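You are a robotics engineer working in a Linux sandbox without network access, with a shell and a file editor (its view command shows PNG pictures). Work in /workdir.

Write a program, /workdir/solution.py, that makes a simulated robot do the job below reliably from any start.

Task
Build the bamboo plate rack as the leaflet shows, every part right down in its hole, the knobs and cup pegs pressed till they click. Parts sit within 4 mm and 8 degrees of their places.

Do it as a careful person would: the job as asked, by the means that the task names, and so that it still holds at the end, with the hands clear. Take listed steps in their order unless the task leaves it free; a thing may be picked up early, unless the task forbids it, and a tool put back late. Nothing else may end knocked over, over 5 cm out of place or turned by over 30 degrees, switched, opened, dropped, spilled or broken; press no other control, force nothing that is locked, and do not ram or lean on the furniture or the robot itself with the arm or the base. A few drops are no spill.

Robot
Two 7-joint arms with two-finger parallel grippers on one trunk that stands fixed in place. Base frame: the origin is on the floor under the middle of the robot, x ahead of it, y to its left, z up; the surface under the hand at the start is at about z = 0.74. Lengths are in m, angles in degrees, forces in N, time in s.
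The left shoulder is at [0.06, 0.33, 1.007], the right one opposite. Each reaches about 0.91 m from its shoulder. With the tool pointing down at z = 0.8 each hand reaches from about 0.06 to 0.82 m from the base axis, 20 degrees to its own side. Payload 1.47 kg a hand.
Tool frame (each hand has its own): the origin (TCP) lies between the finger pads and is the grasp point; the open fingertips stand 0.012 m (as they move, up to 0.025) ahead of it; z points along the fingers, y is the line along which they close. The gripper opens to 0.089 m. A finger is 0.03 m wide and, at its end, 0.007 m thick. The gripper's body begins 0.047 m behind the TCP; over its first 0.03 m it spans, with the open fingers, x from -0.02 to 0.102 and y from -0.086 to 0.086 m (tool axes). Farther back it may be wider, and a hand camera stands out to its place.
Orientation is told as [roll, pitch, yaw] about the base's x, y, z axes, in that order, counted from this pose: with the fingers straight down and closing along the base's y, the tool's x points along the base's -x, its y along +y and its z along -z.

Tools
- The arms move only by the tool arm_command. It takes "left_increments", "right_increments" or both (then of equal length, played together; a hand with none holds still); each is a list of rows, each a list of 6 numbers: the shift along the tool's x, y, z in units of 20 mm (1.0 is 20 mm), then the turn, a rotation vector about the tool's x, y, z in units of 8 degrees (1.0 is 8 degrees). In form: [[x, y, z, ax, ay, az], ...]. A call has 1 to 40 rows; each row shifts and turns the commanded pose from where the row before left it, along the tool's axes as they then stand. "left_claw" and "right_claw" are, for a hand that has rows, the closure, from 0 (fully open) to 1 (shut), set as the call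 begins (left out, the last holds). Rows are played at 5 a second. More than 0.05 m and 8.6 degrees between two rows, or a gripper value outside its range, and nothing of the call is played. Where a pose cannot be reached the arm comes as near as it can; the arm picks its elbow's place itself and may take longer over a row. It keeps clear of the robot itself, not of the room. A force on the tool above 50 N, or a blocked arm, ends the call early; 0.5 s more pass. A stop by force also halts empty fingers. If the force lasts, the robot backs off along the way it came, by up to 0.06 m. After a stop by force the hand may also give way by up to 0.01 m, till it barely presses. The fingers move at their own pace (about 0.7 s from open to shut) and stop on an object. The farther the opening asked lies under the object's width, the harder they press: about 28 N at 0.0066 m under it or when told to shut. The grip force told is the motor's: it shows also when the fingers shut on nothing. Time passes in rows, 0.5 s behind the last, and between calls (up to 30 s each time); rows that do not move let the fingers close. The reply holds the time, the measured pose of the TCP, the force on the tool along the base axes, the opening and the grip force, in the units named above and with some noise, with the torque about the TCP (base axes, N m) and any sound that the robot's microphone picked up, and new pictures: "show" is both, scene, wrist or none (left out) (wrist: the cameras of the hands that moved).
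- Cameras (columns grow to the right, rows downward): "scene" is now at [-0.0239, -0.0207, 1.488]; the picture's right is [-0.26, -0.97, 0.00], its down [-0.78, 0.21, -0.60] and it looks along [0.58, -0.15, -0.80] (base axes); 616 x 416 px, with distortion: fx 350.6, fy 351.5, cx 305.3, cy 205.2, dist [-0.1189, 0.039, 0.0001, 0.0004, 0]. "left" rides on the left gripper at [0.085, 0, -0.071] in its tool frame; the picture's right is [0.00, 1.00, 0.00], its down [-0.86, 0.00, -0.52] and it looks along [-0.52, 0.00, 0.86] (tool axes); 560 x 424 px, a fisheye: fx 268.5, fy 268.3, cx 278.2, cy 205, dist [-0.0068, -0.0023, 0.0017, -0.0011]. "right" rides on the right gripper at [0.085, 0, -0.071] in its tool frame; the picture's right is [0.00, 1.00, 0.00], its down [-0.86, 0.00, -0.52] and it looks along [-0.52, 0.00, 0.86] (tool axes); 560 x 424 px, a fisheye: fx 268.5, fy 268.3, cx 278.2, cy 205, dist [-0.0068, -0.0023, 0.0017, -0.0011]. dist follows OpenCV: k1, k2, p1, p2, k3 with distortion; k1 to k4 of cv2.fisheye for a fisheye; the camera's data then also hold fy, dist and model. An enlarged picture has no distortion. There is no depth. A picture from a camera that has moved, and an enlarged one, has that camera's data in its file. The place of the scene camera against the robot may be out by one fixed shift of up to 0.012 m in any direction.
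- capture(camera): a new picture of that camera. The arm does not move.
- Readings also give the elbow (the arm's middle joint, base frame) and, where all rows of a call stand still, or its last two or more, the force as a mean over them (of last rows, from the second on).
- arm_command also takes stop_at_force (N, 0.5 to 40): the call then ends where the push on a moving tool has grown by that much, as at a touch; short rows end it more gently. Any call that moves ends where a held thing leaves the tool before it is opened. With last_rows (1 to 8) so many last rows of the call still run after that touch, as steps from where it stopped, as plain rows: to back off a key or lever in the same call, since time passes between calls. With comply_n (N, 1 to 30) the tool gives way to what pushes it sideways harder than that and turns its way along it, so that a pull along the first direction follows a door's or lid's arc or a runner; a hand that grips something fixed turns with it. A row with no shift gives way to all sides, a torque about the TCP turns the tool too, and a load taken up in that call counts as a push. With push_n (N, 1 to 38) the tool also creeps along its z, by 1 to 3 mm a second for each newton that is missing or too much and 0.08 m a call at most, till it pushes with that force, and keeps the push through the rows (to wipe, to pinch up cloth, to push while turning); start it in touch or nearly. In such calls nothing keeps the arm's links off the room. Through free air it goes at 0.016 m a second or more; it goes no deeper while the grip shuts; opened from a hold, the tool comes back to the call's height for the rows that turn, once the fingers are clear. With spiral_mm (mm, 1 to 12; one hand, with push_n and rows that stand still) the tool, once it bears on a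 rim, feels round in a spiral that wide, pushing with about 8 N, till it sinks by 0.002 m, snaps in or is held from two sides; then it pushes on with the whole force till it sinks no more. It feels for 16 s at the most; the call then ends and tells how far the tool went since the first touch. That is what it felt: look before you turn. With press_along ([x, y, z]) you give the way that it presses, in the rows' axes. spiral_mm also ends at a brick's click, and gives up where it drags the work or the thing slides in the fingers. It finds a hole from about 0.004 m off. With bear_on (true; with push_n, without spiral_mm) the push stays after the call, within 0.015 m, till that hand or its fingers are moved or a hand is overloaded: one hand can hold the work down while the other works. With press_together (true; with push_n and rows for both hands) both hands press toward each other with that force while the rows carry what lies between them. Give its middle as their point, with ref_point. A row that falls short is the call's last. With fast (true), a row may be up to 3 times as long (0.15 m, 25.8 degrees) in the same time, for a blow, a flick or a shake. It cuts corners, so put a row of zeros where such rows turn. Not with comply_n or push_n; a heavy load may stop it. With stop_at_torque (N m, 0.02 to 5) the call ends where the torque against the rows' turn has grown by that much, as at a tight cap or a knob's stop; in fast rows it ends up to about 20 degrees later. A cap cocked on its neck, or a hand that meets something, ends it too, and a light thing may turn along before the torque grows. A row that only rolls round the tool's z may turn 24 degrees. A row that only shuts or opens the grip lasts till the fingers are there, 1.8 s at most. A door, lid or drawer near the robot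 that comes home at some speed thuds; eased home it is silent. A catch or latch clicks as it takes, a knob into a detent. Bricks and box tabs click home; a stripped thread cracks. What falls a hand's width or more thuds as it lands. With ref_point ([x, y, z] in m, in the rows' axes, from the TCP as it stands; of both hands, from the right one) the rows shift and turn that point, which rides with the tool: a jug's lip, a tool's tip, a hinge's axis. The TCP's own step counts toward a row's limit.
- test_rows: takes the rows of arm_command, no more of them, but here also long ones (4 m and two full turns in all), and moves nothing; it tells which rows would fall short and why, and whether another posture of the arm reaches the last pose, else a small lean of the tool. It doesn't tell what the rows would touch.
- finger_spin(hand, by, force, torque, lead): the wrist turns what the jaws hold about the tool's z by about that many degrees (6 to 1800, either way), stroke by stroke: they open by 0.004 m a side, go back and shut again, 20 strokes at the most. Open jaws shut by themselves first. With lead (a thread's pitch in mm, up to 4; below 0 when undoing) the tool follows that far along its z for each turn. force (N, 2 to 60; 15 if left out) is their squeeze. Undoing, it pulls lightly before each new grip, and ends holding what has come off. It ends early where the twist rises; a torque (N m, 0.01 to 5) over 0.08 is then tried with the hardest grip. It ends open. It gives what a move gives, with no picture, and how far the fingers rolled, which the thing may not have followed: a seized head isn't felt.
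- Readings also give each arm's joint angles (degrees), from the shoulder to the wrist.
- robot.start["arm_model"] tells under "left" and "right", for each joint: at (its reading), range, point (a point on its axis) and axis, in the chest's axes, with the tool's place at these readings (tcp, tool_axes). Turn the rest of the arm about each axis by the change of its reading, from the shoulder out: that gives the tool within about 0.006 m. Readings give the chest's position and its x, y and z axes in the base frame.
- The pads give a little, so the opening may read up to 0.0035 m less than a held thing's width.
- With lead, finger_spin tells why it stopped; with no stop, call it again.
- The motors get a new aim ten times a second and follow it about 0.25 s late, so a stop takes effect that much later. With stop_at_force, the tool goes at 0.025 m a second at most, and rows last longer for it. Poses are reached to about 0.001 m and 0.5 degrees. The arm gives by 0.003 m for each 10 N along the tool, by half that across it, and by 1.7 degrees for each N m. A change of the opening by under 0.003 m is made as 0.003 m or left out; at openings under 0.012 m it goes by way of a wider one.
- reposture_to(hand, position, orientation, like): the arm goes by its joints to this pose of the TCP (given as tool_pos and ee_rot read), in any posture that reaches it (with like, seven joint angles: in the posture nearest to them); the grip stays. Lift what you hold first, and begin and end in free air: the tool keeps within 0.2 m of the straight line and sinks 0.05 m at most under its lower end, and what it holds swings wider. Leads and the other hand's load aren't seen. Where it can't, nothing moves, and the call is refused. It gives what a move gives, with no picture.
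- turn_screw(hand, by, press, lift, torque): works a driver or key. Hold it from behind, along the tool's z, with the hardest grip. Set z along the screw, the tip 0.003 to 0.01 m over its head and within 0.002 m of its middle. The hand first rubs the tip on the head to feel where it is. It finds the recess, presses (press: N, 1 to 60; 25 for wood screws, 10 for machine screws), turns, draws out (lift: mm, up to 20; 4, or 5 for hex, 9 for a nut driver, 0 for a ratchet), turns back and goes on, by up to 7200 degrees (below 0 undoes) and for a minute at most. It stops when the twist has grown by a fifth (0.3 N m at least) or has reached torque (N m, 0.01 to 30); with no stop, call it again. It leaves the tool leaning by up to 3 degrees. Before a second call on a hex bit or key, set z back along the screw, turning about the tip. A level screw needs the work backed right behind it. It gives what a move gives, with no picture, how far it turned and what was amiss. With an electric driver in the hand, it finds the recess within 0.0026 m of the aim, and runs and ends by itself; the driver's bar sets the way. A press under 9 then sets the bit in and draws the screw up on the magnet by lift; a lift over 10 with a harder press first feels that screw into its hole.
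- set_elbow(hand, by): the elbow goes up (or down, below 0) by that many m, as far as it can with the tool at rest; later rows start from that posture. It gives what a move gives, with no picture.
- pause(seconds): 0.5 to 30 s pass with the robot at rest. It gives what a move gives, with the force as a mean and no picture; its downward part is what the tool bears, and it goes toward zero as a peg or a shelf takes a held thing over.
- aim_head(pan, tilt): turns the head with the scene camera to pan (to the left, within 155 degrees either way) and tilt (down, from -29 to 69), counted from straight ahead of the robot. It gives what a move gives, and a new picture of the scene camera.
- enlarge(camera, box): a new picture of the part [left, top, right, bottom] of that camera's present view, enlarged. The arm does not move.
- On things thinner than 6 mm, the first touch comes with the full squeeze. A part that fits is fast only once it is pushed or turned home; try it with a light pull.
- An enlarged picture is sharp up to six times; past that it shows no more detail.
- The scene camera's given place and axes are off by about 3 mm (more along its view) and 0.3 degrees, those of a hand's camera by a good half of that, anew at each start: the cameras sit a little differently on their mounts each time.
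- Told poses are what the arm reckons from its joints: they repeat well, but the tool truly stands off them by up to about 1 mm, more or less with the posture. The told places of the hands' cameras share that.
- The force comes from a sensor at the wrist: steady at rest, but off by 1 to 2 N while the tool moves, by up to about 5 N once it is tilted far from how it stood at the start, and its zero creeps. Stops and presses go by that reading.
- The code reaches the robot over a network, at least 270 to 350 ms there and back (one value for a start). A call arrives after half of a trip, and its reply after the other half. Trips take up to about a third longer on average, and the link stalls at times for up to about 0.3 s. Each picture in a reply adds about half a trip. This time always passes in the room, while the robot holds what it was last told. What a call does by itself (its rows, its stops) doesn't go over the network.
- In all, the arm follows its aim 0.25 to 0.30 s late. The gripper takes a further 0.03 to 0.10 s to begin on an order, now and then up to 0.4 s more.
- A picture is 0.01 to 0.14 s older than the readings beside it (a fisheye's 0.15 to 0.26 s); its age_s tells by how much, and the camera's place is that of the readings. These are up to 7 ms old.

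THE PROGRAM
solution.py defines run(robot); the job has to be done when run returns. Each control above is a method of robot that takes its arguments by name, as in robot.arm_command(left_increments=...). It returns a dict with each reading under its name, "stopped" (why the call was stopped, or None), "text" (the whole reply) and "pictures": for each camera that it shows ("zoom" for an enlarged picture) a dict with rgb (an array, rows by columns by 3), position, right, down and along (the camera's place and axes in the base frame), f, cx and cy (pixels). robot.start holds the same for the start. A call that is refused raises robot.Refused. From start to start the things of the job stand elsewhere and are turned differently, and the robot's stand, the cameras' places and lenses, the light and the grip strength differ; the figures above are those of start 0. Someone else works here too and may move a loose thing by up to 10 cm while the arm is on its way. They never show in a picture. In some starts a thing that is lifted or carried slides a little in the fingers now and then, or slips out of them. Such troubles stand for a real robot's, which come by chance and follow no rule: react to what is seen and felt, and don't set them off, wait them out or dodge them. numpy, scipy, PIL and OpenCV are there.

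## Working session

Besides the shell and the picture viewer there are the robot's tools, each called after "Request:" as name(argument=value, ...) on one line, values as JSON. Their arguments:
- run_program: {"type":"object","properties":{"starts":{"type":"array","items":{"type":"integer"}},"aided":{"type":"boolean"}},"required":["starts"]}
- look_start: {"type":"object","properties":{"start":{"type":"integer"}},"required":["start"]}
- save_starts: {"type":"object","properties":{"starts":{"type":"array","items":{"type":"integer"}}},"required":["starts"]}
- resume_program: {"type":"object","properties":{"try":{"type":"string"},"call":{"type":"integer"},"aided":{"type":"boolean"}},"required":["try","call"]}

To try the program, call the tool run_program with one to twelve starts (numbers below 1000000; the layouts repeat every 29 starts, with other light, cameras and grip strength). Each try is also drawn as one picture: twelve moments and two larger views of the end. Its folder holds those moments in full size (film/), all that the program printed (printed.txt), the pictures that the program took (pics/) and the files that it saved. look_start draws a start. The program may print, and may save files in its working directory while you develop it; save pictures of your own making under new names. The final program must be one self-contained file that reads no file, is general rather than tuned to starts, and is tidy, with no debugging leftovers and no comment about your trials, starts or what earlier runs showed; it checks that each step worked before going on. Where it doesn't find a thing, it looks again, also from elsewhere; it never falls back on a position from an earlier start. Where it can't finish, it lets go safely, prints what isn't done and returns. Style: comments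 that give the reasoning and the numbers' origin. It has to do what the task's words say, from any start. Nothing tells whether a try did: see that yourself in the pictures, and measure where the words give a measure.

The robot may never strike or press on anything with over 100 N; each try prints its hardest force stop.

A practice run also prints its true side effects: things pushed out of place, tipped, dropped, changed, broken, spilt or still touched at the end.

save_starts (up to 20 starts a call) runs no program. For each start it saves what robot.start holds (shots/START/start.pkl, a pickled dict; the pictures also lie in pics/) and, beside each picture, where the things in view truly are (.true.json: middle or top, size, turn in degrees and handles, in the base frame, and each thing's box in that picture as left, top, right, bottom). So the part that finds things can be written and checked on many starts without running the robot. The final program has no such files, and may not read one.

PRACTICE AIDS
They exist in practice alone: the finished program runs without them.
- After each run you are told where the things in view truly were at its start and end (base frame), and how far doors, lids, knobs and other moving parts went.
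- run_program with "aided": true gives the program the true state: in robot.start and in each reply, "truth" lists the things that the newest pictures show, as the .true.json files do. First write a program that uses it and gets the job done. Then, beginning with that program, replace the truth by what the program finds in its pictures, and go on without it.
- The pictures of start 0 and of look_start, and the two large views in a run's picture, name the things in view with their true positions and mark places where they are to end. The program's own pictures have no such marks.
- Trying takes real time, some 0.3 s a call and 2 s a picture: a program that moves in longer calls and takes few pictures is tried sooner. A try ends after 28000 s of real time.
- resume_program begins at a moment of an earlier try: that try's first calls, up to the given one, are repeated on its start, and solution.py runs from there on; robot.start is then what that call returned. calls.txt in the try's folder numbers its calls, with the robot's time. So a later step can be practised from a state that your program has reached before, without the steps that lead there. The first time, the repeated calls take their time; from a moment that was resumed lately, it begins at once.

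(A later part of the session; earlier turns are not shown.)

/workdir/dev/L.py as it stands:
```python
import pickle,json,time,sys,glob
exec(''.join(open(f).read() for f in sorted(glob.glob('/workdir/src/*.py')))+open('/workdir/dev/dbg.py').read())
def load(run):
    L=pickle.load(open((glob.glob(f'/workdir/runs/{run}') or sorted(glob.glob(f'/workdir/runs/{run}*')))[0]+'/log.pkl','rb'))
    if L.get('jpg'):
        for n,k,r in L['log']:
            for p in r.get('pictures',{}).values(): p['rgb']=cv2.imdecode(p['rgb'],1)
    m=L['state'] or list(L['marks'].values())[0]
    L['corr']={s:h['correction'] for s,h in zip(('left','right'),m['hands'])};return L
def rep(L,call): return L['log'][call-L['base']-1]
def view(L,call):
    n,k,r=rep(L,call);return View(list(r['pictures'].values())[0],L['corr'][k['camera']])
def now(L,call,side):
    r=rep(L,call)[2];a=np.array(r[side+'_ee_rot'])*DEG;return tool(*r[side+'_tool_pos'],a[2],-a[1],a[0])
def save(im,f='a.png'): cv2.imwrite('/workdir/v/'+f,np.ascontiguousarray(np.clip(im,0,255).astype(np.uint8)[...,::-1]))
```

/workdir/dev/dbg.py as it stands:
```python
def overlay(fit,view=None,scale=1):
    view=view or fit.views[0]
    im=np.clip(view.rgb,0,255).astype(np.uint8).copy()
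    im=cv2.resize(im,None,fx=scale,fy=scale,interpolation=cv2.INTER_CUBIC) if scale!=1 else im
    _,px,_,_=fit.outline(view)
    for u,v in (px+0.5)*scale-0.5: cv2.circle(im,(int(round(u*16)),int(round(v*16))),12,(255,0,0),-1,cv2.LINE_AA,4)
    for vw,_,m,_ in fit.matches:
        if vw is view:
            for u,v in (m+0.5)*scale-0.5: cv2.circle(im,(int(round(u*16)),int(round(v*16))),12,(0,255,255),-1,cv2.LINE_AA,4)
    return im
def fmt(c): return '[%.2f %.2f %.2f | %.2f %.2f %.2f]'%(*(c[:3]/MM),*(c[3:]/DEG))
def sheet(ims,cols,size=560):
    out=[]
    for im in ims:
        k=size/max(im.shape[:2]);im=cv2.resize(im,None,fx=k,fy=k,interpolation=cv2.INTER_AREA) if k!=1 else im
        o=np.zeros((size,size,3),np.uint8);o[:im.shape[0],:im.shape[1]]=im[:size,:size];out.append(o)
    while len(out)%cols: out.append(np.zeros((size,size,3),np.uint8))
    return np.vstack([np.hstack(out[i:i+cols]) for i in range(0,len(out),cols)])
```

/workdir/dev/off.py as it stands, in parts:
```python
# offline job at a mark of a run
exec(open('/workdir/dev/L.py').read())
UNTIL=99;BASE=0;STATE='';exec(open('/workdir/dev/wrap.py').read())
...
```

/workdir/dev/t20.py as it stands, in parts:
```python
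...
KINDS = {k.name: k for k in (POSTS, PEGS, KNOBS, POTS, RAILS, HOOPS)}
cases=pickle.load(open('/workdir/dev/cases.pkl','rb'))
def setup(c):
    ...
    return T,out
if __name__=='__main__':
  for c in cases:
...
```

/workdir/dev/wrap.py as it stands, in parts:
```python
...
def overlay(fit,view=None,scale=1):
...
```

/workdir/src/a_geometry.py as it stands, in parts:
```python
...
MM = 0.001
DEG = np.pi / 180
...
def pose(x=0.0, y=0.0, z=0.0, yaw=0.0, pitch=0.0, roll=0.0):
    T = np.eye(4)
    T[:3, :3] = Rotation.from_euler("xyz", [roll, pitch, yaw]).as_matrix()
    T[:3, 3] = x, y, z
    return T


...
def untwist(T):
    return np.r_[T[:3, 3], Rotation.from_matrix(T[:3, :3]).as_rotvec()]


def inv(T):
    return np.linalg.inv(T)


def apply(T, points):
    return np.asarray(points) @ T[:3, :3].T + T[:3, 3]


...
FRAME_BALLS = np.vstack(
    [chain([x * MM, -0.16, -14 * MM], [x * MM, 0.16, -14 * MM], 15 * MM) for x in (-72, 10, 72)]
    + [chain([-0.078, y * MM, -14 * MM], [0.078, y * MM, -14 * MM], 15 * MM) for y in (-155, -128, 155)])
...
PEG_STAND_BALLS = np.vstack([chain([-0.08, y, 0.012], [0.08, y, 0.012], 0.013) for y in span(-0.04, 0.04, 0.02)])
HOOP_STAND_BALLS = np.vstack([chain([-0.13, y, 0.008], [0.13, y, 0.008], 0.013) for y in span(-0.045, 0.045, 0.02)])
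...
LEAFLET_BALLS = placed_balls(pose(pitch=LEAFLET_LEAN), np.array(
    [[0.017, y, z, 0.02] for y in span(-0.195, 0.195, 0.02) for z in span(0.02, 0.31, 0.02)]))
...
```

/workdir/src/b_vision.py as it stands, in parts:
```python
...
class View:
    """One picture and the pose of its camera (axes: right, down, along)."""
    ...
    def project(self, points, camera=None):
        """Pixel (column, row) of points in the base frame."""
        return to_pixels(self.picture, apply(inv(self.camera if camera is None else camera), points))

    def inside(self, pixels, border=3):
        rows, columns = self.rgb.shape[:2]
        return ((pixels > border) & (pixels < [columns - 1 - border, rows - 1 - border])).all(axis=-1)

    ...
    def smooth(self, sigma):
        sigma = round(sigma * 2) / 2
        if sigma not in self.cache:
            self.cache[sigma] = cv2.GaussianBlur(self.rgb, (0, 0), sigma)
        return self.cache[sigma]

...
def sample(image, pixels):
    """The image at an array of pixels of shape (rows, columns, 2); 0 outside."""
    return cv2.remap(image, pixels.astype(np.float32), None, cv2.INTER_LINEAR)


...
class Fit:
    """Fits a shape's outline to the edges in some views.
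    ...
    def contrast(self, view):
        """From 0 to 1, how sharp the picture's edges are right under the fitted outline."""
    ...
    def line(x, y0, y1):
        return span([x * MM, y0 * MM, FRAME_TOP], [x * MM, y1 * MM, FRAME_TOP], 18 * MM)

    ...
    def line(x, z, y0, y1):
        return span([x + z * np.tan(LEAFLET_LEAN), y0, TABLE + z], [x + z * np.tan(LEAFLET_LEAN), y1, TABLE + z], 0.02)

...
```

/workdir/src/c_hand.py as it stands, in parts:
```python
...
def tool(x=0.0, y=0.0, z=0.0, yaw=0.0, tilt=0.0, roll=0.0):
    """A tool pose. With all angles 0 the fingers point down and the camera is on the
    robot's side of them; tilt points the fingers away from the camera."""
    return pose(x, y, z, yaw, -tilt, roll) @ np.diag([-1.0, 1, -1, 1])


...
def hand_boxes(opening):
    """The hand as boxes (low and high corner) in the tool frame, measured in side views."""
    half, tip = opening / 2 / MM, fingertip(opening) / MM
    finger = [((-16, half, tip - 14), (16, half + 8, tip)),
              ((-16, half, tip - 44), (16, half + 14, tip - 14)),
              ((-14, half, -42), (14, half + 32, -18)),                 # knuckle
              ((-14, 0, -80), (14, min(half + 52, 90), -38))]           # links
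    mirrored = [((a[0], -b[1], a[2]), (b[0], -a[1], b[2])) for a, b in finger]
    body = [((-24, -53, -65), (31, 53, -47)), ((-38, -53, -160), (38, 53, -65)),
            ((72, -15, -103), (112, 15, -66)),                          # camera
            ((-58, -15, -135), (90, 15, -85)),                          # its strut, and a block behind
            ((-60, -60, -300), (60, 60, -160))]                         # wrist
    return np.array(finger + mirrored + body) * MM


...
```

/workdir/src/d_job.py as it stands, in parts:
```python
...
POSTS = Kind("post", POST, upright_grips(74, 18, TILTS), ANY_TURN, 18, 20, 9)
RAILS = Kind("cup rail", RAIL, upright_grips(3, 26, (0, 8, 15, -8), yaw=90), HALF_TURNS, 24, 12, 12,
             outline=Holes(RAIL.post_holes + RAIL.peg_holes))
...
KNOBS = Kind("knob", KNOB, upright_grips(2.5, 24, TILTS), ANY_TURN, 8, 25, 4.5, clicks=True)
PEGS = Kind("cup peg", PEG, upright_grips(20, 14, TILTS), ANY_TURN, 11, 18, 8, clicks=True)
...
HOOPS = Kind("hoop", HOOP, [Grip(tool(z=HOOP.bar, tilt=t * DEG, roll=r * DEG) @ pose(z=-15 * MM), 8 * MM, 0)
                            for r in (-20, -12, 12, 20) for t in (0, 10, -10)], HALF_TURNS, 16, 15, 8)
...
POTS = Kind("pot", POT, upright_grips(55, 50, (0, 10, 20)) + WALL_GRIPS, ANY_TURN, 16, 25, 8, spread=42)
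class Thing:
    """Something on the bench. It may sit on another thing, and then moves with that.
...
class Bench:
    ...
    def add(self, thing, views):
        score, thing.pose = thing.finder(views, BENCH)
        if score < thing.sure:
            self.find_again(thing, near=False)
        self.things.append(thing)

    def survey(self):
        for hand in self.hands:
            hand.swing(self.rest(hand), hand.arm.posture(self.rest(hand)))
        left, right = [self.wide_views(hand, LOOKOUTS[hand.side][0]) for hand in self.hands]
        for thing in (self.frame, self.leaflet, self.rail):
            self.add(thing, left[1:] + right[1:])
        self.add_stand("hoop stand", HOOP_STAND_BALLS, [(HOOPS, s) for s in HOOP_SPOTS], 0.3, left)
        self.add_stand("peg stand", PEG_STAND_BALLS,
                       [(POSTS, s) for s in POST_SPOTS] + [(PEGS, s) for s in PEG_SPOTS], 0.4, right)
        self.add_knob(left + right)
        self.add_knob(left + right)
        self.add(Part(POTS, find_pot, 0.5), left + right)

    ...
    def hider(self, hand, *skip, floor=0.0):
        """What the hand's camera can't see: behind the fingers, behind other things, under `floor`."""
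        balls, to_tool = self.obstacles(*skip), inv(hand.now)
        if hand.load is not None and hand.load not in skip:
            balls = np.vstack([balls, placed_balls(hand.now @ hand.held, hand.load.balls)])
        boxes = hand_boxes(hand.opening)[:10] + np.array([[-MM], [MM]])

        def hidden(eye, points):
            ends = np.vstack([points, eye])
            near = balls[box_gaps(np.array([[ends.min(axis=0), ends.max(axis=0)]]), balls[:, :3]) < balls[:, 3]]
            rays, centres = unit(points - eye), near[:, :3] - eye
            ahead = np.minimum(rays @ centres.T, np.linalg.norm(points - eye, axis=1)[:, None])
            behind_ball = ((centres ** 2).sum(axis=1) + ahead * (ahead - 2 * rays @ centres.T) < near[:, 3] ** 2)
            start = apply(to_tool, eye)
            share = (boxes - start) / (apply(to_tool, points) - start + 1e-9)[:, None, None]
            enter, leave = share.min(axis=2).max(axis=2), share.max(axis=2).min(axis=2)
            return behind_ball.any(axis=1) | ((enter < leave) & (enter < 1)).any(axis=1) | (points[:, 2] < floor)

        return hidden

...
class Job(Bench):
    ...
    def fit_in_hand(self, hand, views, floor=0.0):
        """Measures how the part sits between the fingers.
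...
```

```bash
cd /workdir; cp -r src src_old4; sed -i 's/((-14, 0, -80), (14, min(half + 52, 90), -38))\]           # links/((-14, half, -80), (14, min(half + 52, 90), -38))]        # links/' src/c_hand.py; grep -n "# links" src/c_hand.py
cat > dev/inhand.py <<'E'
# collects the in-hand cases of some runs -> dev/cases.pkl
exec(open('/workdir/dev/L.py').read())
NAMES={'post':('rack post',67.5),'cup peg':('cup peg',38),'knob':('post knob',11),'pot':('spoon pot',42.5),'cup rail':('cup rail',8),'hoop':('plate hoop',46.5)}
cases=[]
for d in sorted(sum([glob.glob('/workdir/runs/'+a+'*') for a in sys.argv[1:]],[])):
    L=pickle.load(open(d+'/log.pkl','rb'));m=list(L['marks'].values())[0]
    log=L['log'];seen=set()
    for i in range(2,len(log)):
        if log[i][0]=='enlarge' and log[i-2][0]=='enlarge' and any(L['held'][i]) and any(L['held'][i-2]):
            side=log[i][1]['camera'];s=side=='right';kind,held=L['held'][i][s]
            h=m['hands'][s];r=log[i-1][2]
            step=max(k for k,v in L['marks'].items() if v['call']<=i+L['base'])
            if step in seen: continue
            seen.add(step)
            a=np.array(r[side+'_ee_rot'])*DEG;T=tool(*r[side+'_tool_pos'],a[2],-a[1],a[0])
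            nm,hh=NAMES[kind];mid=apply(held,[0,0,hh*MM]);err=None
            c=[(np.linalg.norm(apply(inv(T),t['centre'])-mid),k,t) for k,t in enumerate(log[i][2].get('truth') or []) if t['name']==nm]
            if c and min(c)[0]<.02: err=apply(inv(T),min(c)[2]['centre'])
            pics=[]
            for j in (i-2,i):
                p=dict(log[j][2]['pictures']['zoom'])
                if not L.get('jpg'): p['rgb']=cv2.imencode('.png',np.asarray(p['rgb'],np.uint8))[1]
                pics.append(p)
            cases.append(dict(run=d.split('/')[-1],call=i+1,side=side,kind=kind,held=held,mount=h['mount'],corr=h['correction'],now=T,opening=r[side+'_width'],pics=pics,true=err,mid=hh*MM,mark=L['marks'][step],step=step))
pickle.dump(cases,open('/workdir/dev/cases.pkl','wb'));print(len(cases),sum(c['true'] is not None for c in cases))
E
python3 dev/inhand.py 017 020; nproc; free -g
cat > dev/t21.py <<'E'
# in-hand fit: as is, and with the belief shifted along z (as after a slide)
exec(open('/workdir/dev/L.py').read())
import types
from multiprocessing import Pool
cv2.setNumThreads(1)
KINDS = {k.name: k for k in (POSTS, PEGS, KNOBS, POTS, RAILS, HOOPS)}
cases=pickle.load(open('/workdir/dev/cases.pkl','rb'))
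def setup(c):
    job=Job.__new__(Job);s=c['mark']
    job.things=[Thing.__new__(Thing) for _ in s['things']]
    for t,d in zip(job.things,s['things']):
        t.__dict__.update(d);t.kind=KINDS.get(d['kind']);t.parent=None if d['parent'] is None else job.things[d['parent']]
        t.balls=t.kind.shape.balls if t.kind else {'frame':FRAME_BALLS,'leaflet':LEAFLET_BALLS,'hoop stand':HOOP_STAND_BALLS,'peg stand':PEG_STAND_BALLS}[d['name']]
    part=[t for t in job.things if t.kind is KINDS[c['kind']] and not getattr(t,'seated',False) and getattr(t,'seat',None) is None][0]
    hand=types.SimpleNamespace(load=part,held=c['held'].copy(),now=c['now'],opening=c['opening'],mount=c['mount'])
    job.hands=[hand]
    views=[View(dict(p,rgb=cv2.imdecode(p['rgb'],1)),c['corr']) for p in c['pics']]
    return job,hand,views
def one(i):
    c=cases[i];out=[];ref=c['true'] if c['true'] is not None else apply(c['held'],[0,0,c['mid']])
    for dz in (0,6,-6):
        job,hand,views=setup(c)
        if dz: hand.held=pose(*(ref-apply(c['held'],[0,0,c['mid']])))@pose(z=dz*MM)@hand.held
        job.fit_in_hand(hand,views)
        d=untwist(hand.held@inv(c['held']))[3:]/DEG
        out.append(np.r_[(apply(hand.held,[0,0,c['mid']])-ref)/MM,d])
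    return np.array(out)
if __name__=='__main__':
    for kind in sys.argv[1:]:
        idx=[i for i,c in enumerate(cases) if c['kind'].endswith(kind)]
        R=np.array(Pool().map(one,idx))
        for j in range(3): print(kind,j,len(idx),'mean',np.round(R[:,j].mean(0),1),'sd',np.round(R[:,j].std(0),1),'bad',(np.abs(R[:,j,:3]).max(1)>2.5).sum())
        for i,r in zip(idx,R):
            if np.abs(r[:,:3]).max()>2.5 or np.abs(r[:,3:]).max()>2: print('  ',i,cases[i]['run'],cases[i]['call'],cases[i]['true'] is not None,' '.join(str(np.round(x).astype(int).tolist()).replace(' ','') for x in r))
E
OMP_NUM_THREADS=1 timeout 560 python3 dev/t21.py peg
```

```text
37:              ((-14, half, -80), (14, min(half + 52, 90), -38))]        # links
352 308
2
               total        used        free      shared  buff/cache   available
Mem:               3           0           2           0           1           3
Swap:              0           0           0multiprocessing.pool.RemoteTraceback: 
"""
Traceback (most recent call last):
  File "/workdir/dev/t21.py", line 22, in one
    job,hand,views=setup(c)
                   ~~~~~^^^
  File "/workdir/dev/t21.py", line 13, in setup
    t.balls=t.kind.shape.balls if t.kind else {'frame':FRAME_BALLS,'leaflet':LEAFLET_BALLS,'hoop stand':HOOP_STAND_BALLS,'peg stand':PEG_STAND_BALLS}[d['name']]
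                                                                                                                                                      ~^^^^^^^^
KeyError: 'name'
"""

The above exception was the direct cause of the following exception:

Traceback (most recent call last):
  File "/workdir/dev/t21.py", line 31, in <module>
    R=np.array(Pool().map(one,idx))
               ~~~~~~~~~~^^^^^^^^^
KeyError: 'name'
```

```bash
cd /workdir; python3 - <<'E'
import re
s=open('dev/t21.py').read()
s=s.replace("t.balls=t.kind.shape.balls if t.kind else {'frame':FRAME_BALLS,'leaflet':LEAFLET_BALLS,'hoop stand':HOOP_STAND_BALLS,'peg stand':PEG_STAND_BALLS}[d['name']]",
"t.balls=t.kind.shape.balls if t.kind else d['balls'] if 'balls' in d else {'frame':FRAME_BALLS,'leaflet':LEAFLET_BALLS,'hoop stand':HOOP_STAND_BALLS,'peg stand':PEG_STAND_BALLS}[d['name']]")
open('dev/t21.py','w').write(s)
E
time OMP_NUM_THREADS=1 timeout 560 python3 dev/t21.py peg
```

```text
peg 0 87 mean [-0.2  0.3 -0.  -0.  -0.1  0. ] sd [0.6 0.5 0.5 0.1 0.3 0. ] bad 0
peg 1 87 mean [ 0.3  0.3 -0.4 -0.1 -0.6  0. ] sd [0.3 0.3 1.2 0.4 0.9 0. ] bad 2
peg 2 87 mean [ 0.6  0.2 -0.7 -0.1 -0.7  0. ] sd [0.4 0.3 1.3 0.4 0.7 0. ] bad 3
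   7 017_start1 223 False [1,0,-1,0,-1,0] [-1,0,6,0,-4,0] [1,0,-1,0,-1,0]
   42 017_start11 256 True [-1,-1,2,0,-2,0] [0,0,1,0,-2,0] [1,0,-3,0,-1,0]
   106 017_start2 209 True [-2,1,1,0,0,0] [1,1,0,0,-3,0] [1,1,-1,0,-3,0]
   135 017_start5 176 False [0,0,0,0,0,0] [1,0,0,0,-2,0] [1,0,0,0,-2,0]
   199 020_start14 267 True [-2,1,0,0,0,0] [0,1,-2,-1,-1,0] [1,1,-3,-1,-2,0]
   212 020_start15 209 True [-1,1,0,0,0,0] [0,0,-7,0,-1,0] [1,0,-10,0,0,0]
   214 020_start15 302 True [-1,1,0,0,0,0] [0,0,-1,0,-2,0] [0,0,-1,0,-2,0]
real	1m47.378s
user	3m29.524s
sys	0m0.877s
```

```bash
cd /workdir; cat > dev/t22.py <<'E'
exec(open('/workdir/dev/t21.py').read().split("if __name__")[0])
init=Fit.__init__;rec=[]
def f(self,*a,**k): init(self,*a,**k);rec.append(self)
Fit.__init__=f;ims=[]
for a in sys.argv[1:]:
    i,dz=map(int,a.split(':'));c=cases[i];job,hand,views=setup(c);ref=c['true'] if c['true'] is not None else apply(c['held'],[0,0,c['mid']])
    hand.held=pose(z=dz*MM)@hand.held;del rec[:];job.fit_in_hand(hand,views);T=views[-1].told@inv(hand.mount)
    print(a,' '.join('%s c%s'%(str(np.round((apply(inv(T)@f.pose,[0,0,c['mid']])-ref)/MM).astype(int).tolist()).replace(' ',''),[int(100*f.contrast(v)) for v in f.views]) for f in rec))
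    k=int(np.argmin([np.abs(f.pose-T@hand.held).max() for f in rec]));f=rec[k]
    for v in f.views:
        im=overlay(f,v,2);px=v.project(apply(f.pose,[0,0,c['mid']]))*2;u,w=px.astype(int);h=520
        im=np.pad(im,((h,h),(h,h),(0,0)))[w:w+2*h,u+h//2:u+h+h//2];ims.append(im[::-1,::-1])
save(np.hstack([cv2.resize(i,None,fx=.6,fy=.6,interpolation=cv2.INTER_AREA) for i in ims]))
E
python3 dev/t22.py 212:0 212:6 7:6
```

```text
212:0 [-1,1,0] c[45, 41] [-1,0,-8] c[43, 43] [-1,0,-7] c[43, 42] [-1,0,-6] c[41, 40] [0,0,0] c[43, 42] [-1,0,0] c[44, 43] [-1,0,5] c[41, 38] [-2,0,6] c[41, 37]
212:6 [-1,1,7] c[28, 22] [-1,0,-6] c[41, 40] [0,0,0] c[43, 42] [-1,0,0] c[44, 43] [-1,0,5] c[41, 38] [-2,0,6] c[41, 37] [-2,0,10] c[32, 28] [-3,0,12] c[33, 28]
7:6 [0,0,6] c[31, 29] [1,0,0] c[59, 45] [0,0,2] c[58, 45] [0,0,1] c[58, 46] [-1,0,5] c[56, 45] [-1,0,6] c[58, 46] [-2,0,9] c[48, 36] [-2,0,12] c[52, 40]
```

View /workdir/v/a.png

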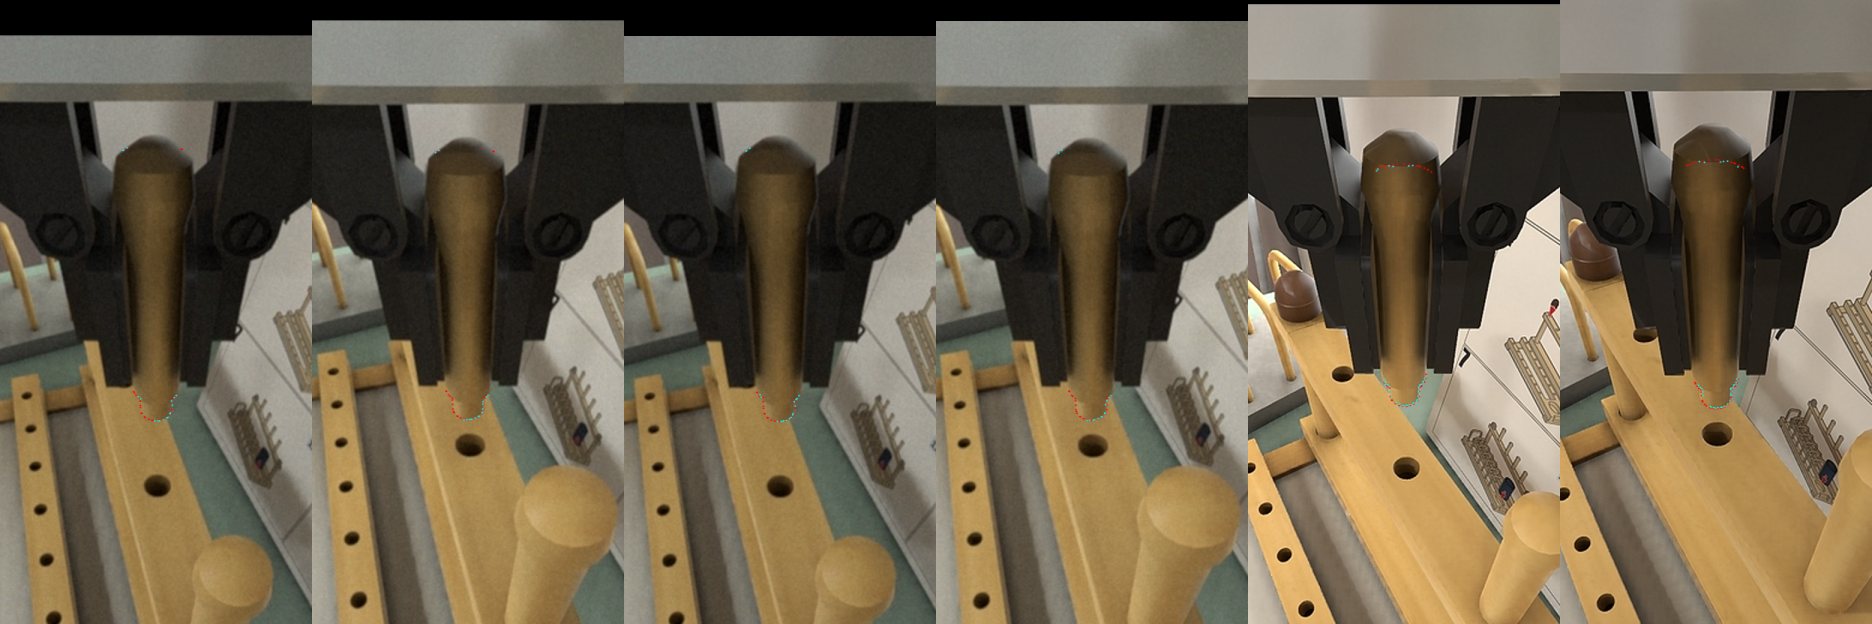

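```bash
cd /workdir; cat > dev/t23.py <<'E'
exec(open('/workdir/dev/t21.py').read().split("if __name__")[0])
for i in (7,212,42,106,199,300,301,302):
    c=cases[i];job,hand,views=setup(c);v=views[-1];T=v.told@inv(hand.mount)
    xs=np.arange(15,45,.25);P=np.c_[xs,0*xs,-47+0*xs]*MM
    px=v.project(apply(T,P));col=sample(v.smooth(1),px[None])[0].mean(1)
    ok=v.inside(px);d=np.abs(np.diff(col))*ok[1:]*ok[:-1];k=np.argsort(-d)[:4]
    print(i,c['side'],c['kind'],xs[k],np.round(d[k]),xs[ok][[0,-1]], np.round(apply(c['held'],[0,0,2*c['mid']])/MM))
E
python3 dev/t23.py
```

```text
7 right cup peg [33.25 24.75 33.   33.5 ] [17. 16. 16. 14.] [15.   44.75] [ -3.   0. -29.]
212 right cup peg [31.75 31.5  23.   23.25] [17. 17. 16. 15.] [15.   44.75] [ -3.   0. -29.]
42 right cup peg [30.5  25.75 30.75 25.5 ] [22. 20. 20. 17.] [15.   44.75] [ -5.   0. -29.]
106 right cup peg [34.5  26.75 34.75 34.25] [22. 20. 20. 15.] [15.   44.75] [ -3.   0. -29.]
199 right cup peg [25.   25.25 31.25 31.5 ] [27. 22. 20. 16.] [15.   44.75] [ -3.   0. -29.]
300 right cup peg [20.   20.25 39.5  39.75] [23. 16. 14. 13.] [15.   44.75] [ -3.   0. -29.]
301 right cup peg [31.5  31.25 32.25 39.5 ] [20. 12. 11. 11.] [15.   44.75] [ -3.   0. -29.]Traceback (most recent call last):
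  File "/workdir/dev/t23.py", line 7, in <module>
    print(i,c['side'],c['kind'],xs[k],np.round(d[k]),xs[ok][[0,-1]], np.round(apply(c['held'],[0,0,2*c['mid']])/MM))
                                                     ~~~~~~^^^^^^^^
IndexError: index 0 is out of bounds for axis 0 with size 0
```

```bash
cd /workdir; python3 - <<'E'
s=open('src/c_hand.py').read()
old=s[s.index("    finger = [(("):s.index("    mirrored = ")]
new='''    finger = [((-16, half, tip - 14), (16, half + 8, tip)),
              ((-16, half, tip - 36), (16, half + 14, tip - 14)),
              ((-16, half + 3, -20), (16, half + 14, tip - 36)),        # set back behind the pad
              ((-14, half + 3, -42), (14, half + 32, -18)),             # knuckle
              ((-14, half + 3, -80), (14, min(half + 52, 90), -38))]    # links
'''
s=s.replace(old,new);open('src/c_hand.py','w').write(s)
s=open('src/d_job.py').read()
s=s.replace("hand_boxes(hand.opening)[:10] + np.array([[-MM], [MM]])","hand_boxes(hand.opening)[:11] + np.array([[-MM], [MM]]) * ([[[1]]] * 10 + [[[0]]])")
open('src/d_job.py','w').write(s)
E
python3 dev/t22.py 212:0 212:-6 7:6; time OMP_NUM_THREADS=1 timeout 560 python3 dev/t21.py peg
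```

```text
212:0 [-1,0,0] c[57, 58] [0,0,-6] c[44, 42] [0,0,-1] c[49, 48] [0,0,0] c[56, 57] [-1,0,0] c[56, 57] [-1,1,0] c[56, 58] [-1,0,5] c[44, 42] [-1,0,6] c[42, 40]
212:-6 [0,0,-5] c[42, 40] [0,0,-10] c[42, 45] [0,0,-9] c[44, 46] [0,0,-6] c[44, 42] [0,0,-1] c[49, 48] [0,0,0] c[56, 57] [-1,0,0] c[56, 57] [-1,1,0] c[56, 58]
7:6 [0,0,6] c[36, 36] [0,0,0] c[66, 59] [0,0,0] c[66, 59] [0,0,0] c[66, 59] [0,0,1] c[67, 60] [-1,0,6] c[53, 45] [-1,0,8] c[49, 41] [-2,0,12] c[50, 40]
peg 0 87 mean [-0.3  0.3  0.   0.   0.1  0. ] sd [0.5 0.5 0.4 0.1 0.2 0. ] bad 0
peg 1 87 mean [-0.1  0.3 -0.1  0.   0.   0. ] sd [0.3 0.4 0.8 0.3 0.8 0. ] bad 2
peg 2 87 mean [-0.1  0.3 -0.2  0.   0.1  0. ] sd [0.3 0.4 0.6 0.2 0.6 0. ] bad 1
   90 017_start14 208 True [0,2,1,0,0,0] [0,1,4,-2,-5,0] [1,1,-1,-1,0,0]
   92 017_start14 261 True [-1,2,0,0,0,0] [0,1,-3,-2,-1,0] [1,1,-3,-2,-1,0]
   125 017_start3 253 True [-1,1,-1,0,0,0] [1,1,-2,0,-2,0] [1,1,-2,0,-2,0]
   231 020_start16 255 True [-1,1,1,0,0,0] [1,1,-1,0,-2,0] [1,1,-1,0,-2,0]
real	1m49.462s
user	3m35.330s
sys	0m0.991s
```

View /workdir/v/a.png

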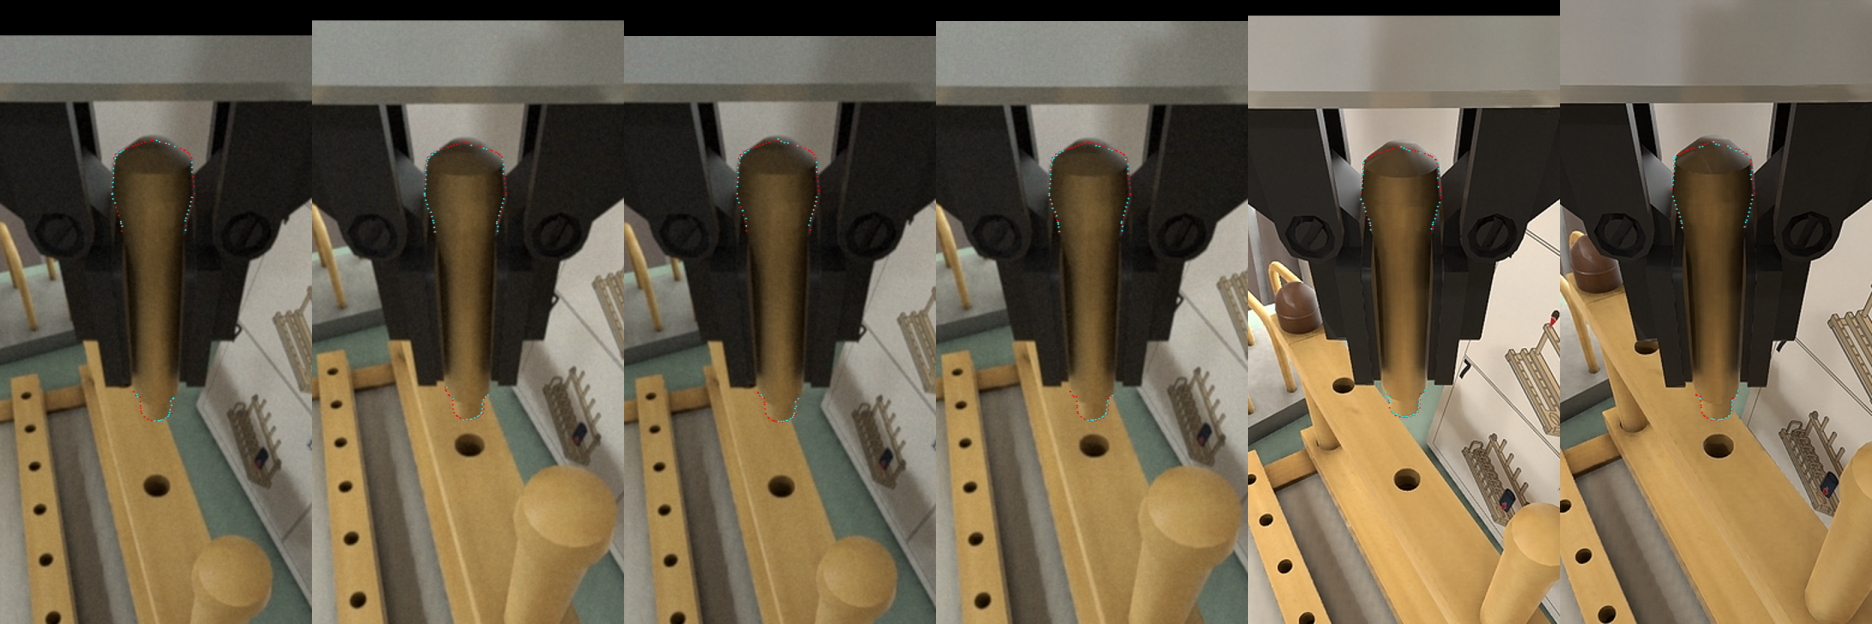

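```bash
cd /workdir; python3 - <<'E'
s=open('src/d_job.py').read()
s=s.replace("hand_boxes(hand.opening)[:11] + np.array([[-MM], [MM]]) * ([[[1]]] * 10 + [[[0]]])","hand_boxes(hand.opening - 2 * MM)[:11]    # narrower: an outline along the pads tells nothing")
open('src/d_job.py','w').write(s)
E
time OMP_NUM_THREADS=1 timeout 570 python3 dev/t21.py peg post knob pot rail
```

```text
peg 0 87 mean [-0.2  0.3  0.   0.   0.1  0. ] sd [0.5 0.5 0.4 0.1 0.2 0. ] bad 0
peg 1 87 mean [-0.1  0.3 -0.   0.   0.   0. ] sd [0.3 0.4 0.9 0.2 1.  0. ] bad 2
peg 2 87 mean [-0.   0.3 -0.2  0.   0.1  0. ] sd [0.3 0.4 0.6 0.3 0.6 0. ] bad 1
   90 017_start14 208 True [0,2,1,0,0,0] [-1,1,5,-2,-4,0] [0,1,-1,-1,0,0]
   92 017_start14 261 True [-1,2,0,0,0,0] [0,1,3,-1,-6,0] [1,1,-3,-2,-1,0]
   125 017_start3 253 True [-1,1,-1,0,0,0] [1,1,-2,0,-3,0] [1,1,-2,0,-3,0]
post 0 48 mean [-0.1  0.5  0.2  0.1  0.1 -0. ] sd [0.6 0.6 0.4 0.2 0.3 0. ] bad 0
post 1 48 mean [-0.3  0.4  1.4 -0.   0.1  0. ] sd [0.9 0.5 3.5 0.3 1.6 0. ] bad 6
post 2 48 mean [-0.2  0.4 -0.1  0.   0.4  0. ] sd [0.8 0.5 2.7 0.3 1.  0. ] bad 9
   84 017_start14 52 True [0,2,0,0,1,0] [1,1,0,-1,-1,0] [1,1,-6,-1,1,0]
   100 017_start2 52 True [-1,2,0,0,-1,0] [-3,1,15,-1,-5,0] [1,1,-6,-1,1,0]
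   101 017_start2 72 True [0,2,0,0,0,0] [2,1,0,0,5,0] [1,1,-6,-1,1,0]
   143 017_start7 51 True [0,1,1,0,1,0] [-1,1,3,0,1,0] [0,1,3,0,1,0]
   191 020_start14 52 True [0,2,0,0,0,0] [0,1,1,-1,0,0] [1,1,-6,-1,1,0]
   223 020_start16 52 True [0,2,0,0,0,0] [-3,1,18,-1,-6,0] [1,2,-12,0,4,0]
   224 020_start16 72 True [0,1,0,0,0,0] [-1,1,9,0,-3,0] [-1,1,6,0,-1,0]
   240 020_start17 51 True [0,0,0,0,0,0] [3,0,0,0,5,0] [3,0,0,0,5,0]
   310 020_start7 51 True [0,0,1,0,1,0] [-1,0,4,0,1,0] [0,0,3,0,0,0]
knob 0 46 mean [-0.2  0.4  0.7  0.1  0.1  0. ] sd [0.7 0.6 0.7 0.2 0.7 0. ] bad 1
knob 1 46 mean [-1.   0.4  1.6  0.1 -0.4  0. ] sd [0.5 0.6 0.9 0.3 1.4 0. ] bad 7
knob 2 46 mean [-0.4  0.4  0.9  0.1 -0.4  0. ] sd [0.5 0.6 0.6 0.2 1.4 0. ] bad 0
   20 017_start10 120 True [0,1,2,0,0,0] [-1,1,3,0,-1,0] [0,1,2,1,-1,0]
   37 017_start11 114 True [-1,0,0,0,0,0] [-1,0,1,0,-3,0] [-1,0,1,0,-3,0]
   54 017_start12 109 True [-1,0,3,0,2,0] [-1,0,3,0,2,0] [-1,0,2,0,2,0]
   55 017_start12 140 True [-1,1,2,0,-3,0] [-1,1,2,0,-3,0] [-1,1,2,0,-3,0]
   71 017_start13 140 True [0,0,1,0,0,0] [-1,0,2,0,-2,0] [0,0,1,0,-2,0]
   88 017_start14 150 True [-1,-1,0,0,0,0] [-1,-1,0,0,-3,0] [-1,-1,0,0,-3,0]
   147 017_start7 144 True [0,0,1,0,0,0] [-2,0,4,0,0,0] [1,0,1,0,-1,0]
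   177 020_start0 108 True [-1,1,2,0,3,0] [-1,1,2,0,3,0] [-1,1,1,0,3,0]
   178 020_start0 140 True [-1,1,1,0,0,0] [-2,1,2,0,-2,0] [-1,1,1,0,-2,0]
   195 020_start14 154 True [1,1,1,0,0,0] [0,1,1,0,-2,0] [1,1,1,0,-2,0]
   226 020_start16 113 True [-1,2,1,0,0,0] [0,2,1,0,-3,0] [0,2,1,0,-3,0]
   243 020_start17 109 True [-1,0,2,0,0,0] [-1,0,3,0,1,0] [0,0,1,0,1,0]
   244 020_start17 141 True [1,0,0,0,0,0] [-1,0,3,0,0,0] [0,0,2,0,0,0]
   277 020_start19 151 True [1,1,1,0,0,0] [-1,1,3,0,-2,0] [-1,1,2,0,-2,0]
   314 020_start7 143 True [0,0,1,0,0,0] [-2,0,4,0,0,0] [1,0,1,0,-1,0]
   338 020_start9 112 True [-1,0,1,0,0,0] [-2,0,2,-1,-2,0] [-1,0,1,-1,-2,0]
pot 0 14 mean [-0.6  0.4 -0.1  0.  -0.2  0. ] sd [0.6 0.4 0.4 0.2 0.5 0. ] bad 0
pot 1 14 mean [-0.3  0.4 -0.3  0.  -0.5  0. ] sd [0.5 0.3 0.4 0.2 0.6 0. ] bad 0
pot 2 14 mean [-0.3  0.4 -0.3  0.  -0.5  0. ] sd [0.5 0.3 0.4 0.2 0.6 0. ] bad 0
rail 0 23 mean [-0.1  0.2  0.1 -0.  -0.   0. ] sd [0.6 0.6 0.4 0.1 0.1 0.1] bad 0
rail 1 23 mean [-0.1  0.2  0.1 -0.  -0.   0. ] sd [0.6 0.6 0.5 0.2 0.2 0.1] bad 0
rail 2 23 mean [-0.   0.2  0.  -0.  -0.   0. ] sd [0.6 0.6 0.5 0.2 0.2 0.1] bad 0
real	4m19.961s
user	8m21.303s
sys	0m4.995s
```

```bash
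cd /workdir; python3 dev/t22.py 84:0 84:-6 223:6
```

```text
84:0 [0,2,0] c[74, 71] [1,2,-9] c[66, 64] [1,2,-8] c[68, 65] [0,2,-4] c[71, 67] [0,2,0] c[74, 72] [0,2,0] c[74, 72] [-1,1,4] c[68, 65] [-2,1,6] c[68, 65]
84:-6 [1,2,-6] c[69, 66] [1,1,-16] c[62, 57] [1,2,-14] c[63, 58] [1,2,-9] c[66, 64] [1,2,-8] c[68, 65] [0,2,-4] c[71, 67] [0,2,0] c[74, 72] [0,2,0] c[74, 72]
223:6 [-2,2,6] c[64, 64] [-1,2,0] c[74, 73] [-1,2,0] c[74, 73] [-1,2,0] c[74, 74] [-2,2,4] c[70, 70] [-2,2,6] c[65, 65] [-3,2,10] c[61, 62] [-3,2,12] c[58, 60]
```

View /workdir/v/a.png

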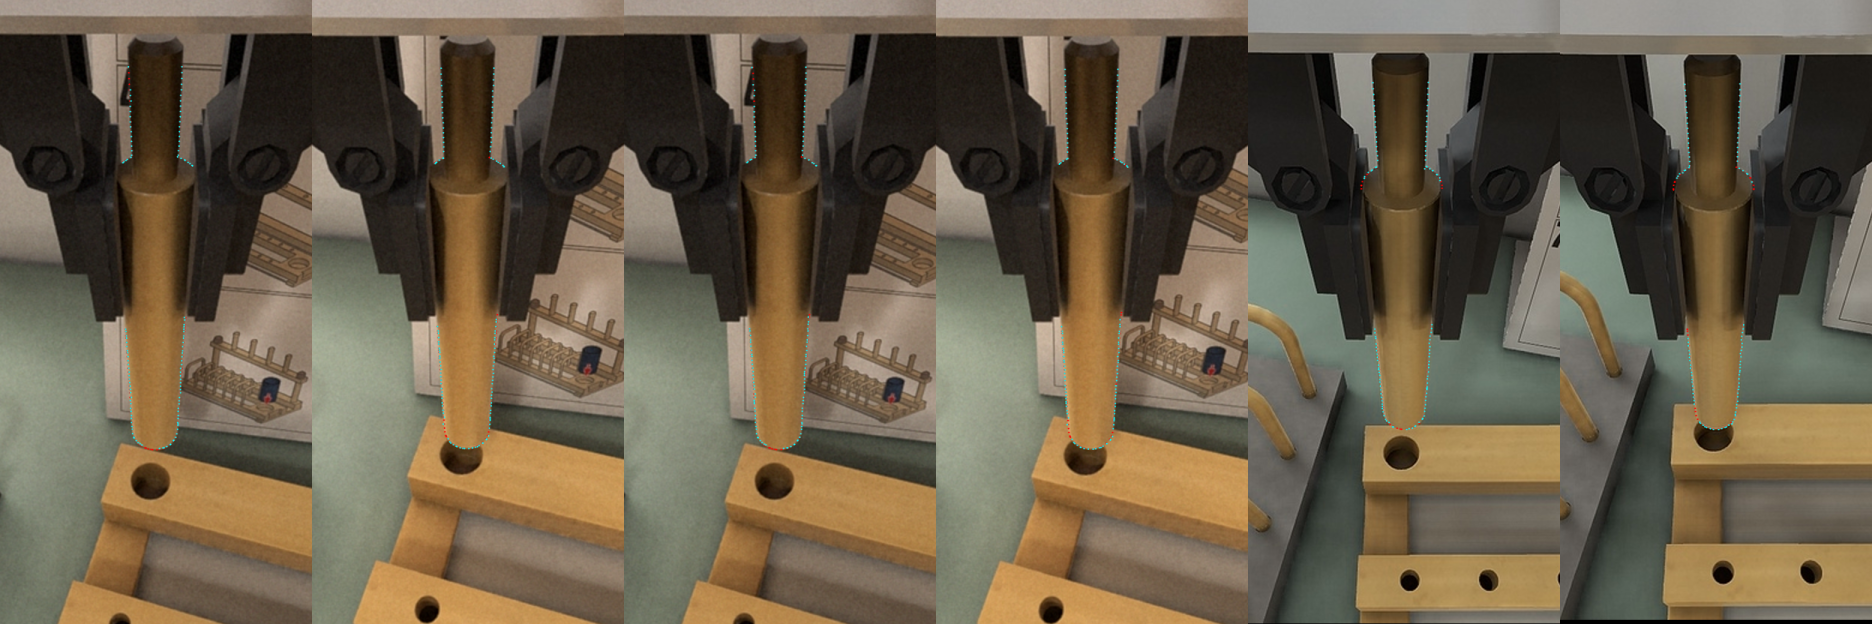

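```bash
cd /workdir; python3 - <<'E'
s=open('dev/t21.py').read()
s=s.replace("if dz: hand.held=pose(*(ref-apply(c['held'],[0,0,c['mid']])))@pose(z=dz*MM)@hand.held",
"e=(ref-apply(c['held'],[0,0,c['mid']]))[2];e*=abs(e)>2.5*MM\n        if dz: hand.held=pose(z=dz*MM+e)@hand.held")
open('dev/t21.py','w').write(s)
E
time OMP_NUM_THREADS=1 timeout 575 python3 dev/t21.py post peg
```

```text
post 0 48 mean [-0.1  0.5  0.2  0.1  0.1 -0. ] sd [0.6 0.6 0.4 0.2 0.3 0. ] bad 0
post 1 48 mean [-0.6  0.5  0.7  0.1  0.3 -0. ] sd [0.6 0.6 0.8 0.2 0.3 0. ] bad 2
post 2 48 mean [-0.5  0.5  0.7  0.1  0.3 -0. ] sd [0.6 0.6 0.8 0.2 0.3 0. ] bad 2
   143 017_start7 51 True [0,1,1,0,1,0] [-1,1,3,0,1,0] [-1,1,3,0,1,0]
   310 020_start7 51 True [0,0,1,0,1,0] [-1,0,4,0,1,0] [-1,0,4,0,1,0]
peg 0 87 mean [-0.2  0.3  0.   0.   0.1  0. ] sd [0.5 0.5 0.4 0.1 0.2 0. ] bad 0
peg 1 87 mean [-0.3  0.3  0.   0.   0.3  0. ] sd [0.5 0.5 0.5 0.1 0.4 0. ] bad 0
peg 2 87 mean [-0.2  0.3 -0.   0.   0.2  0. ] sd [0.5 0.5 0.5 0.1 0.4 0. ] bad 0
real	2m59.135s
user	5m50.328s
sys	0m3.548s
```

```bash
cd /workdir; time OMP_NUM_THREADS=1 timeout 1500 python3 dev/t21.py hoop 2>&1 | cut -c1-120 | head -50
```

```text
hoop 0 134 mean [ 0.1  0.3  0.2  0.1 -0.5  0.1] sd [0.6 0.9 0.6 0.5 0.2 0.3] bad 2
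hoop 1 134 mean [-0.1  0.3  0.6  0.1 -0.6  0.1] sd [0.7 0.9 0.9 0.5 0.3 0.3] bad 4
hoop 2 134 mean [ 0.3  0.2 -0.5  0.2 -0.6  0. ] sd [0.8 0.9 2.  0.5 0.2 0.3] bad 24
   12 017_start1 348 True [1,2,1,0,0,-2] [-1,1,6,0,0,0] [2,2,-3,0,0,-1]
   60 017_start12 285 True [1,0,0,0,-1,0] [0,0,0,0,-1,0] [2,0,-4,0,-1,0]
   61 017_start12 305 True [1,0,0,0,-1,0] [0,0,1,0,-1,0] [2,0,-4,0,-1,0]
   62 017_start12 325 True [0,0,0,0,-1,0] [0,0,0,0,-1,0] [2,0,-4,0,-1,0]
   93 017_start14 289 True [0,0,-3,0,-1,0] [-1,0,1,0,-1,0] [0,0,-3,0,-1,0]
   96 017_start14 356 True [-1,0,-1,0,-1,0] [-1,1,1,0,-1,0] [0,0,-3,0,-1,0]
   140 017_start5 306 True [0,2,0,0,0,0] [0,2,0,0,0,0] [2,2,-5,1,0,-1]
   142 017_start5 348 True [0,3,0,2,0,0] [1,3,-1,2,0,-1] [1,3,-1,2,0,-1]
   184 020_start0 297 True [0,1,0,0,-1,0] [1,1,-1,0,-1,0] [1,0,-3,0,-1,0]
   200 020_start14 294 True [0,0,0,0,-1,0] [0,0,0,0,-1,0] [1,0,-5,0,-1,0]
   201 020_start14 314 True [-1,0,0,0,-1,0] [0,0,-2,0,-1,0] [0,0,-5,0,-1,0]
   202 020_start14 334 True [0,0,-1,0,-1,0] [-1,1,0,0,-1,0] [0,1,-3,0,-1,0]
   234 020_start16 323 True [0,0,0,0,0,0] [0,0,0,0,0,0] [1,0,-5,1,0,0]
   249 020_start17 281 True [-1,0,1,0,-1,0] [0,0,0,0,-1,0] [1,0,-4,0,-1,0]
   250 020_start17 302 True [-1,1,0,0,-1,0] [-1,1,0,0,-1,0] [0,0,-6,0,-1,0]
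   251 020_start17 323 True [-1,0,0,0,-1,0] [0,0,-1,0,-1,0] [1,0,-5,0,0,0]
   253 020_start17 365 True [-1,0,0,0,0,-1] [-3,0,6,0,0,0] [1,0,-5,0,0,-1]
   267 020_start18 298 True [0,-1,0,3,-1,0] [0,-1,0,3,-1,0] [0,-1,0,3,-1,0]
   268 020_start18 318 True [0,0,0,0,0,0] [1,0,0,0,0,0] [2,0,-5,1,0,0]
   269 020_start18 338 True [0,0,1,0,-1,0] [0,0,1,0,-1,0] [1,0,-4,1,-1,0]
   303 020_start5 300 True [0,2,0,0,0,0] [0,3,1,0,0,0] [0,2,1,0,-1,0]
   328 020_start8 305 True [0,0,0,0,-1,0] [0,0,0,0,-1,0] [2,0,-5,0,0,0]
   330 020_start8 349 True [0,-1,0,0,0,-1] [-1,-2,0,1,-3,0] [2,-1,-5,0,0,-2]
   331 020_start8 380 True [0,0,0,0,0,0] [0,0,1,0,0,0] [2,0,-6,0,0,0]
   345 020_start9 299 True [0,1,0,0,0,0] [-1,1,1,0,0,0] [1,1,-6,0,0,0]
   347 020_start9 341 True [0,1,-1,-1,-1,0] [0,1,0,-1,-1,0] [2,1,-6,0,-1,0]
real	9m11.725s
user	16m43.550s
sys	1m4.527s
```

```bash
cd /workdir; cat > dev/t24.py <<'E'
exec(open('/workdir/dev/L.py').read())
import itertools
L=load('020_start5');m=L['marks'][0];F=m['things'][0]['local']
calls=[i+1 for i,(n,k,r) in enumerate(L['log'][:40]) if n=='enlarge']
print(calls)
B=eval(sys.argv[1])
ims=[]
for c in calls[:6]:
    v=view(L,c);im=np.clip(v.rgb,0,255).astype(np.uint8).copy()
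    for lo,hi in B:
        C=np.array(list(itertools.product(*zip(lo,hi))))*MM;p=v.project(apply(F,C))
        for i in range(8):
            for j in (1,2,4):
                if not i&j: cv2.line(im,tuple((p[i]*16).astype(int)),tuple((p[i|j]*16).astype(int)),(255,0,0),1,cv2.LINE_AA,4)
    ims.append(im[::-1,::-1])
save(sheet([ims[0],ims[1],ims[2],ims[4]],2,900))
E
python3 dev/t24.py "[((-82,-165,-22),(-58,165,0)),((-2,-165,-22),(22,165,0)),((58,-165,-22),(86,165,0))]"
```

```text
[19, 22, 25, 30, 33, 36]
```

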